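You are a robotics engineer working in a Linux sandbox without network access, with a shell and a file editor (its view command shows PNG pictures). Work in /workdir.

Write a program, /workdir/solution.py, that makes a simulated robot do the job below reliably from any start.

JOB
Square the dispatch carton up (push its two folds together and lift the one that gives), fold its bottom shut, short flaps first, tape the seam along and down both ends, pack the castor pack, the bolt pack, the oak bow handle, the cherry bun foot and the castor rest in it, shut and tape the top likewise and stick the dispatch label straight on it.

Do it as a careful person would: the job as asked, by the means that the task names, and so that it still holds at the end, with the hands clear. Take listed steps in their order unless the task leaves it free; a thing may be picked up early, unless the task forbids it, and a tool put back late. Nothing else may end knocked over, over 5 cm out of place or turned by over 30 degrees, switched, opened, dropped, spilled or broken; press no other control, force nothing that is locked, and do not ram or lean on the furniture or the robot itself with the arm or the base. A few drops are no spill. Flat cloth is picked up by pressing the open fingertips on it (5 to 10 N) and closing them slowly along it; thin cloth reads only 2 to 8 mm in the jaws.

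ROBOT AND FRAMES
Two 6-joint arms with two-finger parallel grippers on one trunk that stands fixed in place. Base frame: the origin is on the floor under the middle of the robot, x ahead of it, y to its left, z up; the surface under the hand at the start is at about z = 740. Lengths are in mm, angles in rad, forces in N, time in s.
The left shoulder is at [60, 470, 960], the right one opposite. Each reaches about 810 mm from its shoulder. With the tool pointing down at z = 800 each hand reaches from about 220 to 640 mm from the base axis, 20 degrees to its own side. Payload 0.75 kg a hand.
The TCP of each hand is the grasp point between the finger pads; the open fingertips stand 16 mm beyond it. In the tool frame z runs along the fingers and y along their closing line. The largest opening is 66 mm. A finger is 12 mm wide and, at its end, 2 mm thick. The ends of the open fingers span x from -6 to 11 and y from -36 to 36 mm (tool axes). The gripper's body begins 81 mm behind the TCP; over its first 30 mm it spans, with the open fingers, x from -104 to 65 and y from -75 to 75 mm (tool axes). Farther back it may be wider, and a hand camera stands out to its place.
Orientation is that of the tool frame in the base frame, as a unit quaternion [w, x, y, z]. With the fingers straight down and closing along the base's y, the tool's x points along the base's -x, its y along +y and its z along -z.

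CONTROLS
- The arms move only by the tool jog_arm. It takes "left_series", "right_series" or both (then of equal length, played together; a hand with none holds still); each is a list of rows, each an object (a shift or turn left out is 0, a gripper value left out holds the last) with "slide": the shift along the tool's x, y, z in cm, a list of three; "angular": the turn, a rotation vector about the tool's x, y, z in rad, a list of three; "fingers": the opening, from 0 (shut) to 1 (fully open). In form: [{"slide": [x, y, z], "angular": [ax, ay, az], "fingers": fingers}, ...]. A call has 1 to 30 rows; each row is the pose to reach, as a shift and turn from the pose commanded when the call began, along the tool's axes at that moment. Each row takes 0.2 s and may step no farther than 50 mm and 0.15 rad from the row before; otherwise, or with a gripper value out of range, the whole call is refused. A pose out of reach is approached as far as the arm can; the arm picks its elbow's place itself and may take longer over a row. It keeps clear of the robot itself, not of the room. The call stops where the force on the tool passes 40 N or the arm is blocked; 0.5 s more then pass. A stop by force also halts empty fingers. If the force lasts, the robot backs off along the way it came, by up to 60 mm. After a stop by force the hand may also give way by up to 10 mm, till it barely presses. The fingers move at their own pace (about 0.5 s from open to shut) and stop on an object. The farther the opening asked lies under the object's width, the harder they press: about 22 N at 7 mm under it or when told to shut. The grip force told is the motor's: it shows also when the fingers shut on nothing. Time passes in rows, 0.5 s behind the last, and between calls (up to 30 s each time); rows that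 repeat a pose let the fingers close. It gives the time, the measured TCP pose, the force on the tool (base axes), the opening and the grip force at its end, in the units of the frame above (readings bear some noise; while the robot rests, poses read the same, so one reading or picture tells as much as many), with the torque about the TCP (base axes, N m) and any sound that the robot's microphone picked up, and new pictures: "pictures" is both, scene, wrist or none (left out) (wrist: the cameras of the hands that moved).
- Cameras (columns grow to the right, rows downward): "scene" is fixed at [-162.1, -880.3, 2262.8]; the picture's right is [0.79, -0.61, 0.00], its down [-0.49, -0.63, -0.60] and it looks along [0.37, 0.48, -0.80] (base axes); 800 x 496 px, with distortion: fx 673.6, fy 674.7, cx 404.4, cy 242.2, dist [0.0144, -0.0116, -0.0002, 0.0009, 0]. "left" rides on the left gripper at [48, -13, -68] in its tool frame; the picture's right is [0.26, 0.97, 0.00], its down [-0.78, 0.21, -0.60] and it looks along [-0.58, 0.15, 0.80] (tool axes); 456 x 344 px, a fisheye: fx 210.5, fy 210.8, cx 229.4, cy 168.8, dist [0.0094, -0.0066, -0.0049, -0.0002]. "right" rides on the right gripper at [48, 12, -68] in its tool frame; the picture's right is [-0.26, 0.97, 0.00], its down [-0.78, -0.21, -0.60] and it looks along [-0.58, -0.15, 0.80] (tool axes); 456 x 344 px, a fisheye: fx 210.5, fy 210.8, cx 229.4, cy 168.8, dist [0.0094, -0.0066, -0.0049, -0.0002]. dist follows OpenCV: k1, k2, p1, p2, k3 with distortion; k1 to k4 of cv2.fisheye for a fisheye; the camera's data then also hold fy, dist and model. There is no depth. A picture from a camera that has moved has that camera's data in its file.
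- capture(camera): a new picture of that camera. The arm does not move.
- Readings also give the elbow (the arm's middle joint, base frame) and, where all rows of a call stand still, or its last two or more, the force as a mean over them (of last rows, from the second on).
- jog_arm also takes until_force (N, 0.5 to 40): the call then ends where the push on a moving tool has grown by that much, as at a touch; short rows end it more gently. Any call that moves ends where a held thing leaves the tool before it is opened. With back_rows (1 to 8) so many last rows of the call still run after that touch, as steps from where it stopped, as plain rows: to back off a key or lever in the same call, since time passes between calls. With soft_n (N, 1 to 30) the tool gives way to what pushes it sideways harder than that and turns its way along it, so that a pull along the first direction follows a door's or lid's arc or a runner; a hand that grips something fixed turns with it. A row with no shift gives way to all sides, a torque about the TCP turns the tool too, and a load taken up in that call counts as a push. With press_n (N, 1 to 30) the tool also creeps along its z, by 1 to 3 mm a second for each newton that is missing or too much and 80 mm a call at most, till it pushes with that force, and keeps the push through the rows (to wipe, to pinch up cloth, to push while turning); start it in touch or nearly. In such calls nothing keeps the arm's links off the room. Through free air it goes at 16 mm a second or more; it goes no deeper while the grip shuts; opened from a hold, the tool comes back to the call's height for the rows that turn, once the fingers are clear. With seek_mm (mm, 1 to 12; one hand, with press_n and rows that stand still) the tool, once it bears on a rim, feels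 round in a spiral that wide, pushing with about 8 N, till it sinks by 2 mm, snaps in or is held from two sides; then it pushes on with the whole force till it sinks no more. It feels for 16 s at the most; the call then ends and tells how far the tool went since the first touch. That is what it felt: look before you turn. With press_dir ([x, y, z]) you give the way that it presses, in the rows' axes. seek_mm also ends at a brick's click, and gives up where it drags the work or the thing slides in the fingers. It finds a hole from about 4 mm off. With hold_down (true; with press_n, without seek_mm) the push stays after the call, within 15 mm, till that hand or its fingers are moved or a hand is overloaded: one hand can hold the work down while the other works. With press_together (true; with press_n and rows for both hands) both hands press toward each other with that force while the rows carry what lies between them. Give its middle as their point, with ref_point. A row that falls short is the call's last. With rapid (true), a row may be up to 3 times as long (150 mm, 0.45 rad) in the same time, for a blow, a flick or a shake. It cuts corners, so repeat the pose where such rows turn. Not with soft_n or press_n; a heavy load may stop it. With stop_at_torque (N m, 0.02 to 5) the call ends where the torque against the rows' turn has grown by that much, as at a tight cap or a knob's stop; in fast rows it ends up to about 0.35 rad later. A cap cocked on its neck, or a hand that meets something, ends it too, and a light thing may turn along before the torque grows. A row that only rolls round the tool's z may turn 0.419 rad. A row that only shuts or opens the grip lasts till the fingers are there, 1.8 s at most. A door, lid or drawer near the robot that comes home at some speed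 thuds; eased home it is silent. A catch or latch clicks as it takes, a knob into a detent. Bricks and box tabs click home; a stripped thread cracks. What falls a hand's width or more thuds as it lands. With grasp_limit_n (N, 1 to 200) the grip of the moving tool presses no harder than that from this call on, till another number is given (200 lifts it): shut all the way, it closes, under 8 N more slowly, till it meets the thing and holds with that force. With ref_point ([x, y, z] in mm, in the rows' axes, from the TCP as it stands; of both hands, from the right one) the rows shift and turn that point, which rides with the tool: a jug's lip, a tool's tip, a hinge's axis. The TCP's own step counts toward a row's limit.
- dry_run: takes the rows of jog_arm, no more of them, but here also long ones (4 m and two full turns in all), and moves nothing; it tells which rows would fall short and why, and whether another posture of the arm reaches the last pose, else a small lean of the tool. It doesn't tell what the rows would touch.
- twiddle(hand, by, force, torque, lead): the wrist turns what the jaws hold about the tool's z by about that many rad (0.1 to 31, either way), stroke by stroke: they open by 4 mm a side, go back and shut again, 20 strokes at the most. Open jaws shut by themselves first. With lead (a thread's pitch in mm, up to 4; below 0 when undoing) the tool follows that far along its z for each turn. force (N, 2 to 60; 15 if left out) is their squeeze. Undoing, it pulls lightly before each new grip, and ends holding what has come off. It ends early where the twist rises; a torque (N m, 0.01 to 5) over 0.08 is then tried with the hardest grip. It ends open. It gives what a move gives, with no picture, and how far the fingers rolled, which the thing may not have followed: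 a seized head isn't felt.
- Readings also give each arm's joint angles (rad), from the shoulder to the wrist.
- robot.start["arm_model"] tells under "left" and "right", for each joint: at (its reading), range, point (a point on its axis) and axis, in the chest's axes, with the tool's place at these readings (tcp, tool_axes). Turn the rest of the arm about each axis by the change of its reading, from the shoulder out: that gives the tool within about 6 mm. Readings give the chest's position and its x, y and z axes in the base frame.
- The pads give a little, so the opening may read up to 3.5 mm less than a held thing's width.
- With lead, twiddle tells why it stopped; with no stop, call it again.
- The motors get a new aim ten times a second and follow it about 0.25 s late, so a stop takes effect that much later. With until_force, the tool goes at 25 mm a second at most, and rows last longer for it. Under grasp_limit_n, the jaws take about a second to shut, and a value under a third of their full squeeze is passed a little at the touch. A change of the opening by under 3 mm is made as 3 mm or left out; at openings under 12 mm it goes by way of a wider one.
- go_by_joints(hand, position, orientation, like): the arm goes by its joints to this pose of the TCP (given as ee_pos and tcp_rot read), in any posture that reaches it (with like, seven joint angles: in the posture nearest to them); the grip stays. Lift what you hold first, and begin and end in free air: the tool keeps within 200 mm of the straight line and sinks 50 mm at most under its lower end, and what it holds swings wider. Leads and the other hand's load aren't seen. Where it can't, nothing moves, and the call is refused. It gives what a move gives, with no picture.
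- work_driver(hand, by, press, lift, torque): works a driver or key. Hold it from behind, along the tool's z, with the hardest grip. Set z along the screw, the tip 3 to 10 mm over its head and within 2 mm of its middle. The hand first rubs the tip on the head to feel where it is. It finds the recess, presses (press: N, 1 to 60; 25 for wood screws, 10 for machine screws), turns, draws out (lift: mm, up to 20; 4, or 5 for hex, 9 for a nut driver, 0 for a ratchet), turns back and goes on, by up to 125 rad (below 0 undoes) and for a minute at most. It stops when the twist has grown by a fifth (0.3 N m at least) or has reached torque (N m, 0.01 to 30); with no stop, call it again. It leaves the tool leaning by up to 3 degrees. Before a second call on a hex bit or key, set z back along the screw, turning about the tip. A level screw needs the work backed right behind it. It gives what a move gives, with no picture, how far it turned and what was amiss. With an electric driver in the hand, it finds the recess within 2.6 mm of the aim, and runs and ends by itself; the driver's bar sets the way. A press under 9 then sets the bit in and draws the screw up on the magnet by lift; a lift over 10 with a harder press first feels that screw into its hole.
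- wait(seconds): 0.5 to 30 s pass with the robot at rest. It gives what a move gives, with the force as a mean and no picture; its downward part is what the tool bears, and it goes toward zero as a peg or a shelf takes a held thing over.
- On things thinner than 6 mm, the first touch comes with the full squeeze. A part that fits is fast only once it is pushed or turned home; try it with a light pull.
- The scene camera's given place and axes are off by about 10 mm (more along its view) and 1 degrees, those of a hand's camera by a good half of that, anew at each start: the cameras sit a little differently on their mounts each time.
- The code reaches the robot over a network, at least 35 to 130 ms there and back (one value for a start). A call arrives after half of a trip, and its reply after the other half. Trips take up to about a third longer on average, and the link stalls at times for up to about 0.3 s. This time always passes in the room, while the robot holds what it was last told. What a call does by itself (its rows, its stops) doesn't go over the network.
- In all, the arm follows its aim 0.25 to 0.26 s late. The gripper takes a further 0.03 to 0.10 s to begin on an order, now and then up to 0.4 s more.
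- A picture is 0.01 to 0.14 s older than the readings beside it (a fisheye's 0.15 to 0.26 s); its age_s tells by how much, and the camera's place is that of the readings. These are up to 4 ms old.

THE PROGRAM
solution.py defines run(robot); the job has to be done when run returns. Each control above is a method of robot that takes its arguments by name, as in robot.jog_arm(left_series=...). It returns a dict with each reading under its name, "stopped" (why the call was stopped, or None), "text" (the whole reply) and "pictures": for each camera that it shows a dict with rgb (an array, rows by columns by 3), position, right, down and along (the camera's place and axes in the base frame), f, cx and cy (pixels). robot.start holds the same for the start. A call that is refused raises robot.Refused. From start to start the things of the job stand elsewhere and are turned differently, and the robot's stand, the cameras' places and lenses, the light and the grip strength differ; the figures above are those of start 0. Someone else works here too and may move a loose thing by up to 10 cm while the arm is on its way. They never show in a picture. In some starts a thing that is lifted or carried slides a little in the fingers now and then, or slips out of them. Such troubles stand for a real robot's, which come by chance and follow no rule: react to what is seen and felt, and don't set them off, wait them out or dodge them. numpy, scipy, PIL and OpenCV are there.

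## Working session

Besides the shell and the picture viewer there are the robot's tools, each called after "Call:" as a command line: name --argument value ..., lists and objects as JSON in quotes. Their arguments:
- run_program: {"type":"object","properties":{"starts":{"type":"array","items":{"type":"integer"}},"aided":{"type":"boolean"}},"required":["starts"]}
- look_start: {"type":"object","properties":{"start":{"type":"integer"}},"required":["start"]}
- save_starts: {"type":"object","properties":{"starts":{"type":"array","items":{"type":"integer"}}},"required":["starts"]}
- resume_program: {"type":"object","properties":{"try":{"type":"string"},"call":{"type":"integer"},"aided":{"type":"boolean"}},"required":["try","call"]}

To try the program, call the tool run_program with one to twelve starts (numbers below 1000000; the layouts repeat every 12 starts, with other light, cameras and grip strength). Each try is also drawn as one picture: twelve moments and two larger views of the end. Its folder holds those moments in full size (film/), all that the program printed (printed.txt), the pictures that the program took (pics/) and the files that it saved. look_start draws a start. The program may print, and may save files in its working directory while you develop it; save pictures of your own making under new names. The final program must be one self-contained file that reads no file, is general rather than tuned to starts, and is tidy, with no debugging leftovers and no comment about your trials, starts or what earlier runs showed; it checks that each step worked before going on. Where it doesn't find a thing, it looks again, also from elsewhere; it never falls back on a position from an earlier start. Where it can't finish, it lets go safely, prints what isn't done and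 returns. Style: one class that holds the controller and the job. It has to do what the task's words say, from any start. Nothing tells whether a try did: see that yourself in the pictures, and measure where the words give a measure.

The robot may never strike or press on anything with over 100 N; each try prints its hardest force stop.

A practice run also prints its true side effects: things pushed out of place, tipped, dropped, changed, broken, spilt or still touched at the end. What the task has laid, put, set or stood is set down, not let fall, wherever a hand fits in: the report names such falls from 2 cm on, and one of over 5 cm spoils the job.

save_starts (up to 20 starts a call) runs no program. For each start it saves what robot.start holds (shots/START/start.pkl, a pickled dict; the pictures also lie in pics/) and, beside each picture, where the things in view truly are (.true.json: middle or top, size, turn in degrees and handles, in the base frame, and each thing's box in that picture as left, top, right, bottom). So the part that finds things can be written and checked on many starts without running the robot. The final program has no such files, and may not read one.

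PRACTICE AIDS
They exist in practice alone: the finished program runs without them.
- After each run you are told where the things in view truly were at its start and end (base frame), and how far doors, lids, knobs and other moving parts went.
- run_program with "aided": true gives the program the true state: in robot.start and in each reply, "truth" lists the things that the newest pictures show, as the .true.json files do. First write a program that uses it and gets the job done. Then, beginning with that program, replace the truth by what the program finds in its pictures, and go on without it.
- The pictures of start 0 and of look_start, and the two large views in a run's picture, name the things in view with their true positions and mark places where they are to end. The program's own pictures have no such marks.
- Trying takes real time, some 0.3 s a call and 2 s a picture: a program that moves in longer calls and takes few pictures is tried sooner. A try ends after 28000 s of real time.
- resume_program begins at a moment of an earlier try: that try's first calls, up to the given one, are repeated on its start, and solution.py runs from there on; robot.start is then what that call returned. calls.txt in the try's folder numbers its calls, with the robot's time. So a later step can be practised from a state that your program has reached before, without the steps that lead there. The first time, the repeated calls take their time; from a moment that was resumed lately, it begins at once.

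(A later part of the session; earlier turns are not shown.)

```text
truly, at the start (base frame, mm): castor pack middle [709.0, 243.0, 757.0], turned -111.0 degrees; dispatch carton inside top [445.0, 40.0, 828.0], turned -90.0 degrees; bolt pack middle [554.0, 308.0, 755.0], turned 55.0 degrees; oak bow handle middle [440.0, 267.0, 755.0], turned -149.0 degrees; cherry bun foot middle [407.0, 397.0, 759.0], turned -148.0 degrees; castor rest middle [327.0, 278.0, 749.0], turned -41.0 degrees; dispatch label middle [575.0, -490.0, 815.0], turned -90.0 degrees; dispatch carton back bottom flap middle [396.0, -130.0, 752.0], turned to 0.0 degrees (shut 90.0, open 0.0); dispatch carton front bottom flap middle [396.0, 40.0, 742.0], turned to 0.0 degrees (shut 90.0, open 0.0); dispatch carton back wall middle [490.0, -130.0, 752.0], turned to 178.0 degrees (shut 90.0, open 0.0); dispatch carton left bottom flap middle [400.0, 75.0, 749.0], turned to 0.0 degrees (shut 90.0, open 0.0); dispatch carton left wall middle [490.0, 75.0, 749.0], turned to 2.0 degrees (shut 90.0, open 0.0); dispatch carton back top flap middle [584.0, -130.0, 752.0], turned to 0.0 degrees (shut 90.0, open 0.0); dispatch carton front top flap middle [584.0, 40.0, 742.0], turned to 0.0 degrees (shut 90.0, open 0.0); dispatch carton left top flap middle [580.0, 75.0, 749.0], turned to 0.0 degrees (shut 90.0, open 0.0); red tape gun middle [499.0, -349.0, 769.0], turned 0.0 degrees
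truly, at the end (base frame, mm): dispatch carton middle [476.0, 4.0, 792.0], turned -46.0 degrees; dispatch label middle [384.0, -84.0, 845.0], turned 45.0 degrees; dispatch carton back top flap middle [384.0, -89.0, 843.0], turned to 90.2 degrees (shut 90.0, open 0.0); dispatch carton front top flap middle [445.0, -26.0, 843.0], turned to 90.2 degrees (shut 90.0, open 0.0); dispatch carton left top flap middle [360.0, 0.0, 839.0], turned to 89.9 degrees (shut 90.0, open 0.0); dispatch carton right top flap middle [469.0, -114.0, 839.0], turned to 89.9 degrees (shut 90.0, open 0.0); dispatch carton back wall middle [353.0, -119.0, 792.0], turned to 91.1 degrees (shut 90.0, open 0.0); dispatch carton left wall middle [330.0, 30.0, 792.0], turned to 88.9 degrees (shut 90.0, open 0.0); dispatch carton right wall middle [500.0, -145.0, 792.0], turned to 88.9 degrees (shut 90.0, open 0.0); red tape gun middle [485.0, -347.0, 769.0], turned 1.0 degrees; label feeder middle [601.0, -490.0, 777.0], turned -90.0 degrees
truly, parts that move: dispatch carton back bottom flap turns from 90 (shut) to 0 (open) degrees: 0 at the start, 0 to 90.3 on the way, 90 at the end; dispatch carton front bottom flap turns from 90 (shut) to 0 (open) degrees: 0 at the start, -0.3 to 90.3 on the way, 90 at the end; dispatch carton back wall turns from 90 (shut) to 0 (open) degrees: 178 at the start, 45 to 178 on the way, 91.1 at the end; dispatch carton left bottom flap turns from 90 (shut) to 0 (open) degrees: 0 at the start, 0 to 147.5 on the way, 89.7 at the end; dispatch carton left wall turns from 90 (shut) to 0 (open) degrees: 2 at the start, 2 to 135 on the way, 88.9 at the end; dispatch carton back top flap turns from 90 (shut) to 0 (open) degrees: 0 at the start, -1.4 to 90.3 on the way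, 90.2 at the end; dispatch carton front top flap turns from 90 (shut) to 0 (open) degrees: 0 at the start, 0 to 90.3 on the way, 90.2 at the end; dispatch carton left top flap turns from 90 (shut) to 0 (open) degrees: 0 at the start, 0 to 147 on the way, 89.9 at the end
The carton is packed, taped and labelled.

start 127: the program ran to its end; ended at 768 s after 394 calls; force stops 0; side effects: none; picture: runs/118_start127/film.png
truly, at the start (base frame, mm): dispatch carton middle [386.0, 65.0, 742.0], turned -89.0 degrees; castor pack middle [464.0, 357.0, 757.0], turned 163.0 degrees; dispatch carton inside top [342.0, 64.0, 828.0], turned -89.0 degrees; bolt pack middle [363.0, 249.0, 755.0], turned 115.0 degrees; oak bow handle middle [298.0, 413.0, 755.0], turned -171.0 degrees; cherry bun foot middle [489.0, 244.0, 759.0], turned -170.0 degrees; castor rest middle [571.0, 243.0, 749.0], turned 67.0 degrees; dispatch label middle [606.0, -394.0, 815.0], turned -95.0 degrees; dispatch carton left wall middle [386.0, 100.0, 749.0], turned to 2.0 degrees (shut 90.0, open 0.0); dispatch carton left bottom flap middle [296.0, 98.0, 749.0], turned to 0.0 degrees (shut 90.0, open 0.0); dispatch carton front bottom flap middle [292.0, 63.0, 742.0], turned to 0.0 degrees (shut 90.0, open 0.0); dispatch carton back bottom flap middle [295.0, -107.0, 752.0], turned to 0.0 degrees (shut 90.0, open 0.0); dispatch carton back wall middle [389.0, -105.0, 752.0], turned to 178.0 degrees (shut 90.0, open 0.0); dispatch carton right bottom flap middle [299.0, -142.0, 745.0], turned to -0.0 degrees (shut 90.0, open 0.0); dispatch carton left top flap middle [476.0, 101.0, 749.0], turned to 0.0 degrees (shut 90.0, open 0.0); dispatch carton right wall middle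 [389.0, -141.0, 745.0], turned to 2.0 degrees (shut 90.0, open 0.0)
truly, at the end (base frame, mm): dispatch carton middle [468.0, 13.0, 792.0], turned -46.0 degrees; dispatch label middle [377.0, -81.0, 845.0], turned 45.0 degrees; dispatch carton back top flap middle [378.0, -81.0, 843.0], turned to 90.2 degrees (shut 90.0, open 0.0); dispatch carton front top flap middle [438.0, -17.0, 843.0], turned to 90.2 degrees (shut 90.0, open 0.0); dispatch carton left top flap middle [353.0, 8.0, 839.0], turned to 89.9 degrees (shut 90.0, open 0.0); dispatch carton right top flap middle [462.0, -106.0, 839.0], turned to 89.9 degrees (shut 90.0, open 0.0); dispatch carton back wall middle [347.0, -111.0, 792.0], turned to 91.4 degrees (shut 90.0, open 0.0); dispatch carton left wall middle [322.0, 38.0, 792.0], turned to 88.6 degrees (shut 90.0, open 0.0); dispatch carton right wall middle [493.0, -137.0, 792.0], turned to 88.6 degrees (shut 90.0, open 0.0); red tape gun middle [390.0, -316.0, 769.0], turned -8.0 degrees; label feeder middle [632.0, -397.0, 777.0], turned -95.0 degrees; leaflet middle [766.0, -95.0, 873.0], turned -89.0 degrees
truly, parts that move: dispatch carton left wall turns from 90 (shut) to 0 (open) degrees: 2 at the start, 2 to 135 on the way, 88.6 at the end; dispatch carton left bottom flap turns from 90 (shut) to 0 (open) degrees: 0 at the start, 0 to 148.5 on the way, 89.7 at the end; dispatch carton front bottom flap turns from 90 (shut) to 0 (open) degrees: 0 at the start, -1.5 to 90.3 on the way, 90 at the end; dispatch carton back bottom flap turns from 90 (shut) to 0 (open) degrees: 0 at the start, 0 to 90.3 on the way, 90 at the end; dispatch carton back wall turns from 90 (shut) to 0 (open) degrees: 178 at the start, 45 to 178 on the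 way, 91.4 at the end; dispatch carton right bottom flap turns from 90 (shut) to 0 (open) degrees: -0 at the start, -0 to 147.9 on the way, 89.7 at the end; dispatch carton left top flap turns from 90 (shut) to 0 (open) degrees: 0 at the start, 0 to 147.1 on the way, 89.9 at the end; dispatch carton right wall turns from 90 (shut) to 0 (open) degrees: 2 at the start, 2 to 135 on the way, 88.6 at the end
The carton is packed, taped and labelled.

start 128: the program ran to its end; ended at 768 s after 394 calls; force stops 0; side effects: none; picture: runs/118_start128/film.png
truly, at the start (base frame, mm): dispatch carton middle [440.0, 41.0, 742.0], turned -77.0 degrees; castor pack middle [655.0, 288.0, 757.0], turned 87.0 degrees; dispatch carton inside top [396.0, 31.0, 828.0], turned -77.0 degrees; bolt pack middle [538.0, 231.0, 755.0], turned -165.0 degrees; oak bow handle middle [415.0, 266.0, 755.0], turned 16.0 degrees; cherry bun foot middle [507.0, 446.0, 759.0], turned 22.0 degrees; castor rest middle [401.0, 347.0, 749.0], turned -48.0 degrees; dispatch carton front bottom flap middle [348.0, 20.0, 742.0], turned to 0.0 degrees (shut 90.0, open 0.0); dispatch carton left bottom flap middle [344.0, 55.0, 749.0], turned to 0.0 degrees (shut 90.0, open 0.0); dispatch carton back bottom flap middle [387.0, -145.0, 752.0], turned to 0.0 degrees (shut 90.0, open 0.0); dispatch carton left wall middle [432.0, 75.0, 749.0], turned to 2.0 degrees (shut 90.0, open 0.0); dispatch carton back wall middle [478.0, -124.0, 752.0], turned to 178.0 degrees (shut 90.0, open 0.0); dispatch carton left top flap middle [519.0, 96.0, 749.0], turned to 0.0 degrees (shut 90.0, open 0.0); dispatch carton front top flap middle [531.0, 62.0, 742.0], turned to 0.0 degrees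 (shut 90.0, open 0.0); dispatch carton back top flap middle [570.0, -103.0, 752.0], turned to 0.0 degrees (shut 90.0, open 0.0); red tape gun middle [556.0, -331.0, 769.0], turned 9.0 degrees
truly, at the end (base frame, mm): dispatch carton middle [465.0, 15.0, 792.0], turned -45.0 degrees; dispatch label middle [374.0, -78.0, 845.0], turned 45.0 degrees; dispatch carton back top flap middle [375.0, -80.0, 843.0], turned to 90.2 degrees (shut 90.0, open 0.0); dispatch carton front top flap middle [434.0, -15.0, 843.0], turned to 90.2 degrees (shut 90.0, open 0.0); dispatch carton left top flap middle [350.0, 9.0, 839.0], turned to 89.9 degrees (shut 90.0, open 0.0); dispatch carton right top flap middle [460.0, -104.0, 839.0], turned to 89.9 degrees (shut 90.0, open 0.0); dispatch carton back wall middle [345.0, -110.0, 792.0], turned to 91.4 degrees (shut 90.0, open 0.0); dispatch carton left wall middle [319.0, 39.0, 792.0], turned to 88.6 degrees (shut 90.0, open 0.0); dispatch carton right wall middle [491.0, -134.0, 792.0], turned to 88.6 degrees (shut 90.0, open 0.0); red tape gun middle [559.0, -339.0, 769.0], turned -2.0 degrees; label feeder middle [573.0, -512.0, 777.0], turned -88.0 degrees
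truly, parts that move: dispatch carton front bottom flap turns from 90 (shut) to 0 (open) degrees: 0 at the start, -0.1 to 90.3 on the way, 90 at the end; dispatch carton left bottom flap turns from 90 (shut) to 0 (open) degrees: 0 at the start, 0 to 147.4 on the way, 89.7 at the end; dispatch carton back bottom flap turns from 90 (shut) to 0 (open) degrees: 0 at the start, 0 to 90.3 on the way, 90 at the end; dispatch carton left wall turns from 90 (shut) to 0 (open) degrees: 2 at the start, 2 to 135 on the way, 88.6 at the end; dispatch carton back wall turns from 90 (shut) to 0 (open) degrees: 178 at the start, 45 to 178 on the way, 91.4 at the end; dispatch carton left top flap turns from 90 (shut) to 0 (open) degrees: 0 at the start, 0 to 145.5 on the way, 89.9 at the end; dispatch carton front top flap turns from 90 (shut) to 0 (open) degrees: 0 at the start, 0 to 90.3 on the way, 90.2 at the end; dispatch carton back top flap turns from 90 (shut) to 0 (open) degrees: 0 at the start, -1.9 to 90.3 on the way, 90.2 at the end
The carton is packed, taped and labelled.

start 129: the program ran to its end; ended at 810 s after 407 calls; force stops 0; side effects: none; picture: runs/118_start129/film.png
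truly, at the start (base frame, mm): dispatch carton middle [488.0, 71.0, 742.0], turned -92.0 degrees; castor pack middle [703.0, 250.0, 757.0], turned 24.0 degrees; dispatch carton inside top [444.0, 72.0, 828.0], turned -92.0 degrees; bolt pack middle [426.0, 306.0, 755.0], turned 176.0 degrees; oak bow handle middle [503.0, 432.0, 755.0], turned -30.0 degrees; cherry bun foot middle [686.0, 160.0, 759.0], turned 110.0 degrees; castor rest middle [582.0, 293.0, 749.0], turned 8.0 degrees; dispatch label middle [739.0, -459.0, 815.0], turned -74.0 degrees; dispatch carton back bottom flap middle [389.0, -96.0, 752.0], turned to 0.0 degrees (shut 90.0, open 0.0); dispatch carton right bottom flap middle [392.0, -132.0, 745.0], turned to -0.0 degrees (shut 90.0, open 0.0); dispatch carton front bottom flap middle [395.0, 74.0, 742.0], turned to 0.0 degrees (shut 90.0, open 0.0); dispatch carton back wall middle [483.0, -99.0, 752.0], turned to 178.0 degrees (shut 90.0, open 0.0); dispatch carton left bottom flap middle [400.0, 108.0, 749.0], turned to 0.0 degrees (shut 90.0, open 0.0); dispatch carton right wall middle [482.0, -134.0, 745.0], turned to 2.0 degrees (shut 90.0, open 0.0); dispatch carton left wall middle [489.0, 106.0, 749.0], turned to 2.0 degrees (shut 90.0, open 0.0); dispatch carton back top flap middle [577.0, -102.0, 752.0], turned to 0.0 degrees (shut 90.0, open 0.0)
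truly, at the end (base frame, mm): dispatch label middle [385.0, -78.0, 845.0], turned 46.0 degrees; dispatch carton back top flap middle [386.0, -81.0, 843.0], turned to 90.2 degrees (shut 90.0, open 0.0); dispatch carton front top flap middle [445.0, -17.0, 843.0], turned to 90.2 degrees (shut 90.0, open 0.0); dispatch carton left top flap middle [360.0, 7.0, 839.0], turned to 89.9 degrees (shut 90.0, open 0.0); dispatch carton right top flap middle [471.0, -105.0, 839.0], turned to 89.9 degrees (shut 90.0, open 0.0); dispatch carton back wall middle [356.0, -112.0, 792.0], turned to 91.2 degrees (shut 90.0, open 0.0); dispatch carton left wall middle [329.0, 37.0, 792.0], turned to 88.8 degrees (shut 90.0, open 0.0); dispatch carton right wall middle [502.0, -135.0, 792.0], turned to 88.8 degrees (shut 90.0, open 0.0); red tape gun middle [653.0, -289.0, 769.0], turned -2.0 degrees
truly, parts that move: dispatch carton back bottom flap turns from 90 (shut) to 0 (open) degrees: 0 at the start, -0.7 to 90.3 on the way, 90 at the end; dispatch carton right bottom flap turns from 90 (shut) to 0 (open) degrees: -0 at the start, -0 to 147.4 on the way, 89.7 at the end; dispatch carton front bottom flap turns from 90 (shut) to 0 (open) degrees: 0 at the start, -0.6 to 90.3 on the way, 90 at the end; dispatch carton back wall turns from 90 (shut) to 0 (open) degrees: 178 at the start, 45 to 178 on the way, 91.2 at the end; dispatch carton left bottom flap turns from 90 (shut) to 0 (open) degrees: 0 at the start, 0 to 147.8 on the way, 89.7 at the end; dispatch carton right wall turns from 90 (shut) to 0 (open) degrees: 2 at the start, 2 to 135 on the way, 88.8 at the end; dispatch carton left wall turns from 90 (shut) to 0 (open) degrees: 2 at the start, 2 to 135 on the way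, 88.8 at the end; dispatch carton back top flap turns from 90 (shut) to 0 (open) degrees: 0 at the start, -1.7 to 90.3 on the way, 90.2 at the end
The carton is packed, taped and labelled.

start 130: the program ran to its end; ended at 811 s after 393 calls; force stops 0; side effects: none; picture: runs/118_start130/film.png
truly, at the start (base frame, mm): castor pack middle [640.0, 226.0, 757.0], turned 125.0 degrees; dispatch carton inside top [395.0, 40.0, 828.0], turned -90.0 degrees; bolt pack middle [482.0, 369.0, 755.0], turned -172.0 degrees; oak bow handle middle [429.0, 223.0, 755.0], turned -171.0 degrees; cherry bun foot middle [325.0, 225.0, 759.0], turned -90.0 degrees; castor rest middle [356.0, 353.0, 749.0], turned -173.0 degrees; dispatch label middle [525.0, -490.0, 815.0], turned -90.0 degrees; dispatch carton back bottom flap middle [346.0, -130.0, 752.0], turned to 0.0 degrees (shut 90.0, open 0.0); dispatch carton front bottom flap middle [346.0, 40.0, 742.0], turned to 0.0 degrees (shut 90.0, open 0.0); dispatch carton back wall middle [440.0, -130.0, 752.0], turned to 178.0 degrees (shut 90.0, open 0.0); dispatch carton right bottom flap middle [350.0, -165.0, 745.0], turned to -0.0 degrees (shut 90.0, open 0.0); dispatch carton left bottom flap middle [350.0, 75.0, 749.0], turned to 0.0 degrees (shut 90.0, open 0.0); dispatch carton right wall middle [440.0, -165.0, 745.0], turned to 2.0 degrees (shut 90.0, open 0.0); dispatch carton left wall middle [440.0, 75.0, 749.0], turned to 2.0 degrees (shut 90.0, open 0.0); dispatch carton back top flap middle [534.0, -130.0, 752.0], turned to 0.0 degrees (shut 90.0, open 0.0); dispatch carton right top flap middle [530.0, -165.0, 745.0], turned to -0.0 degrees (shut 90.0, open 0.0)
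truly, at the end (base frame, mm): dispatch label middle [376.0, -75.0, 845.0], turned 45.0 degrees; dispatch carton back top flap middle [378.0, -77.0, 843.0], turned to 90.2 degrees (shut 90.0, open 0.0); dispatch carton left top flap middle [353.0, 10.0, 839.0], turned to 89.9 degrees (shut 90.0, open 0.0); dispatch carton front top flap middle [440.0, -15.0, 843.0], turned to 90.2 degrees (shut 90.0, open 0.0); dispatch carton right top flap middle [464.0, -101.0, 839.0], turned to 89.9 degrees (shut 90.0, open 0.0); dispatch carton back wall middle [347.0, -107.0, 792.0], turned to 90.0 degrees (shut 90.0, open 0.0); dispatch carton left wall middle [323.0, 40.0, 792.0], turned to 90.0 degrees (shut 90.0, open 0.0); dispatch carton right wall middle [495.0, -132.0, 792.0], turned to 90.0 degrees (shut 90.0, open 0.0); red tape gun middle [447.0, -355.0, 769.0], turned -5.0 degrees; label feeder middle [551.0, -490.0, 777.0], turned -90.0 degrees; leaflet middle [799.0, -50.0, 873.0], turned -90.0 degrees
truly, parts that move: dispatch carton back bottom flap turns from 90 (shut) to 0 (open) degrees: 0 at the start, 0 to 90.3 on the way, 90 at the end; dispatch carton front bottom flap turns from 90 (shut) to 0 (open) degrees: 0 at the start, -0.3 to 90.3 on the way, 90 at the end; dispatch carton back wall turns from 90 (shut) to 0 (open) degrees: 178 at the start, 45.1 to 178 on the way, 90 at the end; dispatch carton right bottom flap turns from 90 (shut) to 0 (open) degrees: -0 at the start, -0 to 147.2 on the way, 89.7 at the end; dispatch carton left bottom flap turns from 90 (shut) to 0 (open) degrees: 0 at the start, 0 to 147.7 on the way, 89.7 at the end; dispatch carton right wall turns from 90 (shut) to 0 (open) degrees: 2 at the start, 2 to 134.9 on the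 way, 90 at the end; dispatch carton left wall turns from 90 (shut) to 0 (open) degrees: 2 at the start, 2 to 134.9 on the way, 90 at the end; dispatch carton back top flap turns from 90 (shut) to 0 (open) degrees: 0 at the start, -1.6 to 90.3 on the way, 90.2 at the end
The carton is packed, taped and labelled.

start 131: the program ran to its end; ended at 1037 s after 541 calls; force stops 0; side effects: none; picture: runs/118_start131/film.png
truly, at the start (base frame, mm): castor pack middle [684.0, 342.0, 757.0], turned -152.0 degrees; dispatch carton inside top [430.0, 19.0, 828.0], turned -102.0 degrees; bolt pack middle [466.0, 283.0, 755.0], turned -44.0 degrees; oak bow handle middle [673.0, 146.0, 755.0], turned -48.0 degrees; cherry bun foot middle [538.0, 418.0, 759.0], turned 165.0 degrees; castor rest middle [366.0, 281.0, 749.0], turned -48.0 degrees; dispatch label middle [444.0, -547.0, 815.0], turned -63.0 degrees; dispatch carton back bottom flap middle [347.0, -138.0, 752.0], turned to 0.0 degrees (shut 90.0, open 0.0); dispatch carton front bottom flap middle [382.0, 29.0, 742.0], turned to 0.0 degrees (shut 90.0, open 0.0); dispatch carton left bottom flap middle [393.0, 62.0, 749.0], turned to 0.0 degrees (shut 90.0, open 0.0); dispatch carton back wall middle [439.0, -157.0, 752.0], turned to 178.0 degrees (shut 90.0, open 0.0); dispatch carton left wall middle [481.0, 44.0, 749.0], turned to 2.0 degrees (shut 90.0, open 0.0); dispatch carton back top flap middle [531.0, -176.0, 752.0], turned to 0.0 degrees (shut 90.0, open 0.0); dispatch carton front top flap middle [566.0, -10.0, 742.0], turned to 0.0 degrees (shut 90.0, open 0.0); dispatch carton left top flap middle [569.0, 25.0, 749.0], turned to 0.0 degrees (shut 90.0, open 0.0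)
truly, at the end (base frame, mm): dispatch carton middle [477.0, 10.0, 792.0], turned -46.0 degrees; dispatch label middle [388.0, -83.0, 845.0], turned 44.0 degrees; dispatch carton back top flap middle [387.0, -84.0, 843.0], turned to 90.1 degrees (shut 90.0, open 0.0); dispatch carton left top flap middle [362.0, 5.0, 839.0], turned to 89.9 degrees (shut 90.0, open 0.0); dispatch carton front top flap middle [446.0, -20.0, 843.0], turned to 90.2 degrees (shut 90.0, open 0.0); dispatch carton right top flap middle [471.0, -109.0, 839.0], turned to 89.9 degrees (shut 90.0, open 0.0); dispatch carton back wall middle [356.0, -115.0, 792.0], turned to 91.5 degrees (shut 90.0, open 0.0); dispatch carton left wall middle [331.0, 35.0, 792.0], turned to 88.5 degrees (shut 90.0, open 0.0); dispatch carton right wall middle [502.0, -139.0, 792.0], turned to 88.5 degrees (shut 90.0, open 0.0); red tape gun middle [533.0, -313.0, 769.0], turned -9.0 degrees; label feeder middle [467.0, -536.0, 777.0], turned -63.0 degrees
truly, parts that move: dispatch carton back bottom flap turns from 90 (shut) to 0 (open) degrees: 0 at the start, 0 to 90.3 on the way, 90 at the end; dispatch carton front bottom flap turns from 90 (shut) to 0 (open) degrees: 0 at the start, -0.1 to 90.3 on the way, 90 at the end; dispatch carton left bottom flap turns from 90 (shut) to 0 (open) degrees: 0 at the start, 0 to 147.7 on the way, 89.7 at the end; dispatch carton back wall turns from 90 (shut) to 0 (open) degrees: 178 at the start, 45 to 178 on the way, 91.5 at the end; dispatch carton left wall turns from 90 (shut) to 0 (open) degrees: 2 at the start, 2 to 135 on the way, 88.5 at the end; dispatch carton back top flap turns from 90 (shut) to 0 (open) degrees: 0 at the start, -1.9 to 90.3 on the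 way, 90.1 at the end; dispatch carton front top flap turns from 90 (shut) to 0 (open) degrees: 0 at the start, 0 to 90.3 on the way, 90.2 at the end; dispatch carton left top flap turns from 90 (shut) to 0 (open) degrees: 0 at the start, 0 to 147.1 on the way, 89.9 at the end
Setback at 669 s: the tape gun is wrenched in the hand.
Setback at 749 s: the tape gun is wrenched in the hand.
The carton is packed, taped and labelled.
```

```bash
cd /workdir && cat dev/proof.py && python3 dev/proof.py /tmp/pa.png runs/118_start12[0-3] && python3 dev/proof.py /tmp/pb.png runs/118_start12[4-7] && python3 dev/proof.py /tmp/pc.png runs/118_start12[89] runs/118_start13[01]
```

```text
import sys, glob, os, re
from PIL import Image, ImageDraw
def calls(d):
    return [l.split()[3] for l in open(d+'/calls.txt')]
def pic(d, n):
    f = [p for p in sorted(glob.glob(f'{d}/pics/*.png')) if not os.path.basename(p).startswith('000')]
    k = sum(c == 'capture' for c in calls(d)[:n])
    return Image.open(f[k - 1]).convert('RGB')
def frames(d):
    c = calls(d)
    s = ''.join({'capture': 'c', 'jog_arm': 'j', 'wait': 'w'}.get(k, 'o') for k in c)
    waits = [i for i, k in enumerate(s) if k == 'w']
    bare = [m for m in re.finditer(r'cc[jo]{1,3}cc[jo]{1,3}c[jo]', s) if m.start() > waits[2]]
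    out = []
    first = [m for m in bare if m.start() < waits[-2]][0]
    last = [m for m in bare if m.start() > waits[-1]][0]
    caps = lambda m: [m.start() + i + 1 for i, k in enumerate(m.group()) if k == 'c']
    pre = [i + 1 for i, k in enumerate(s[:waits[-2]]) if k == 'c']
    end = [i + 1 for i, k in enumerate(s) if k == 'c']
    return caps(first)[2:4] + [pre[-1]] + caps(last)[2:4] + [end[-1]]
if __name__ == '__main__':
    ds = sys.argv[2:]
    W, H = 304, 229
    M = Image.new('RGB', (6 * W, len(ds) * H))
    for r, d in enumerate(ds):
        for k, n in enumerate(frames(d)):
            im = pic(d, n).crop((38, 0, 418, 286)).resize((W, H), Image.LANCZOS)
            ImageDraw.Draw(im).text((3, 3), f'{d[-7:]} #{n}', fill=(255, 255, 0))
            M.paste(im, (k * W, r * H))
    M.save(sys.argv[1])
```

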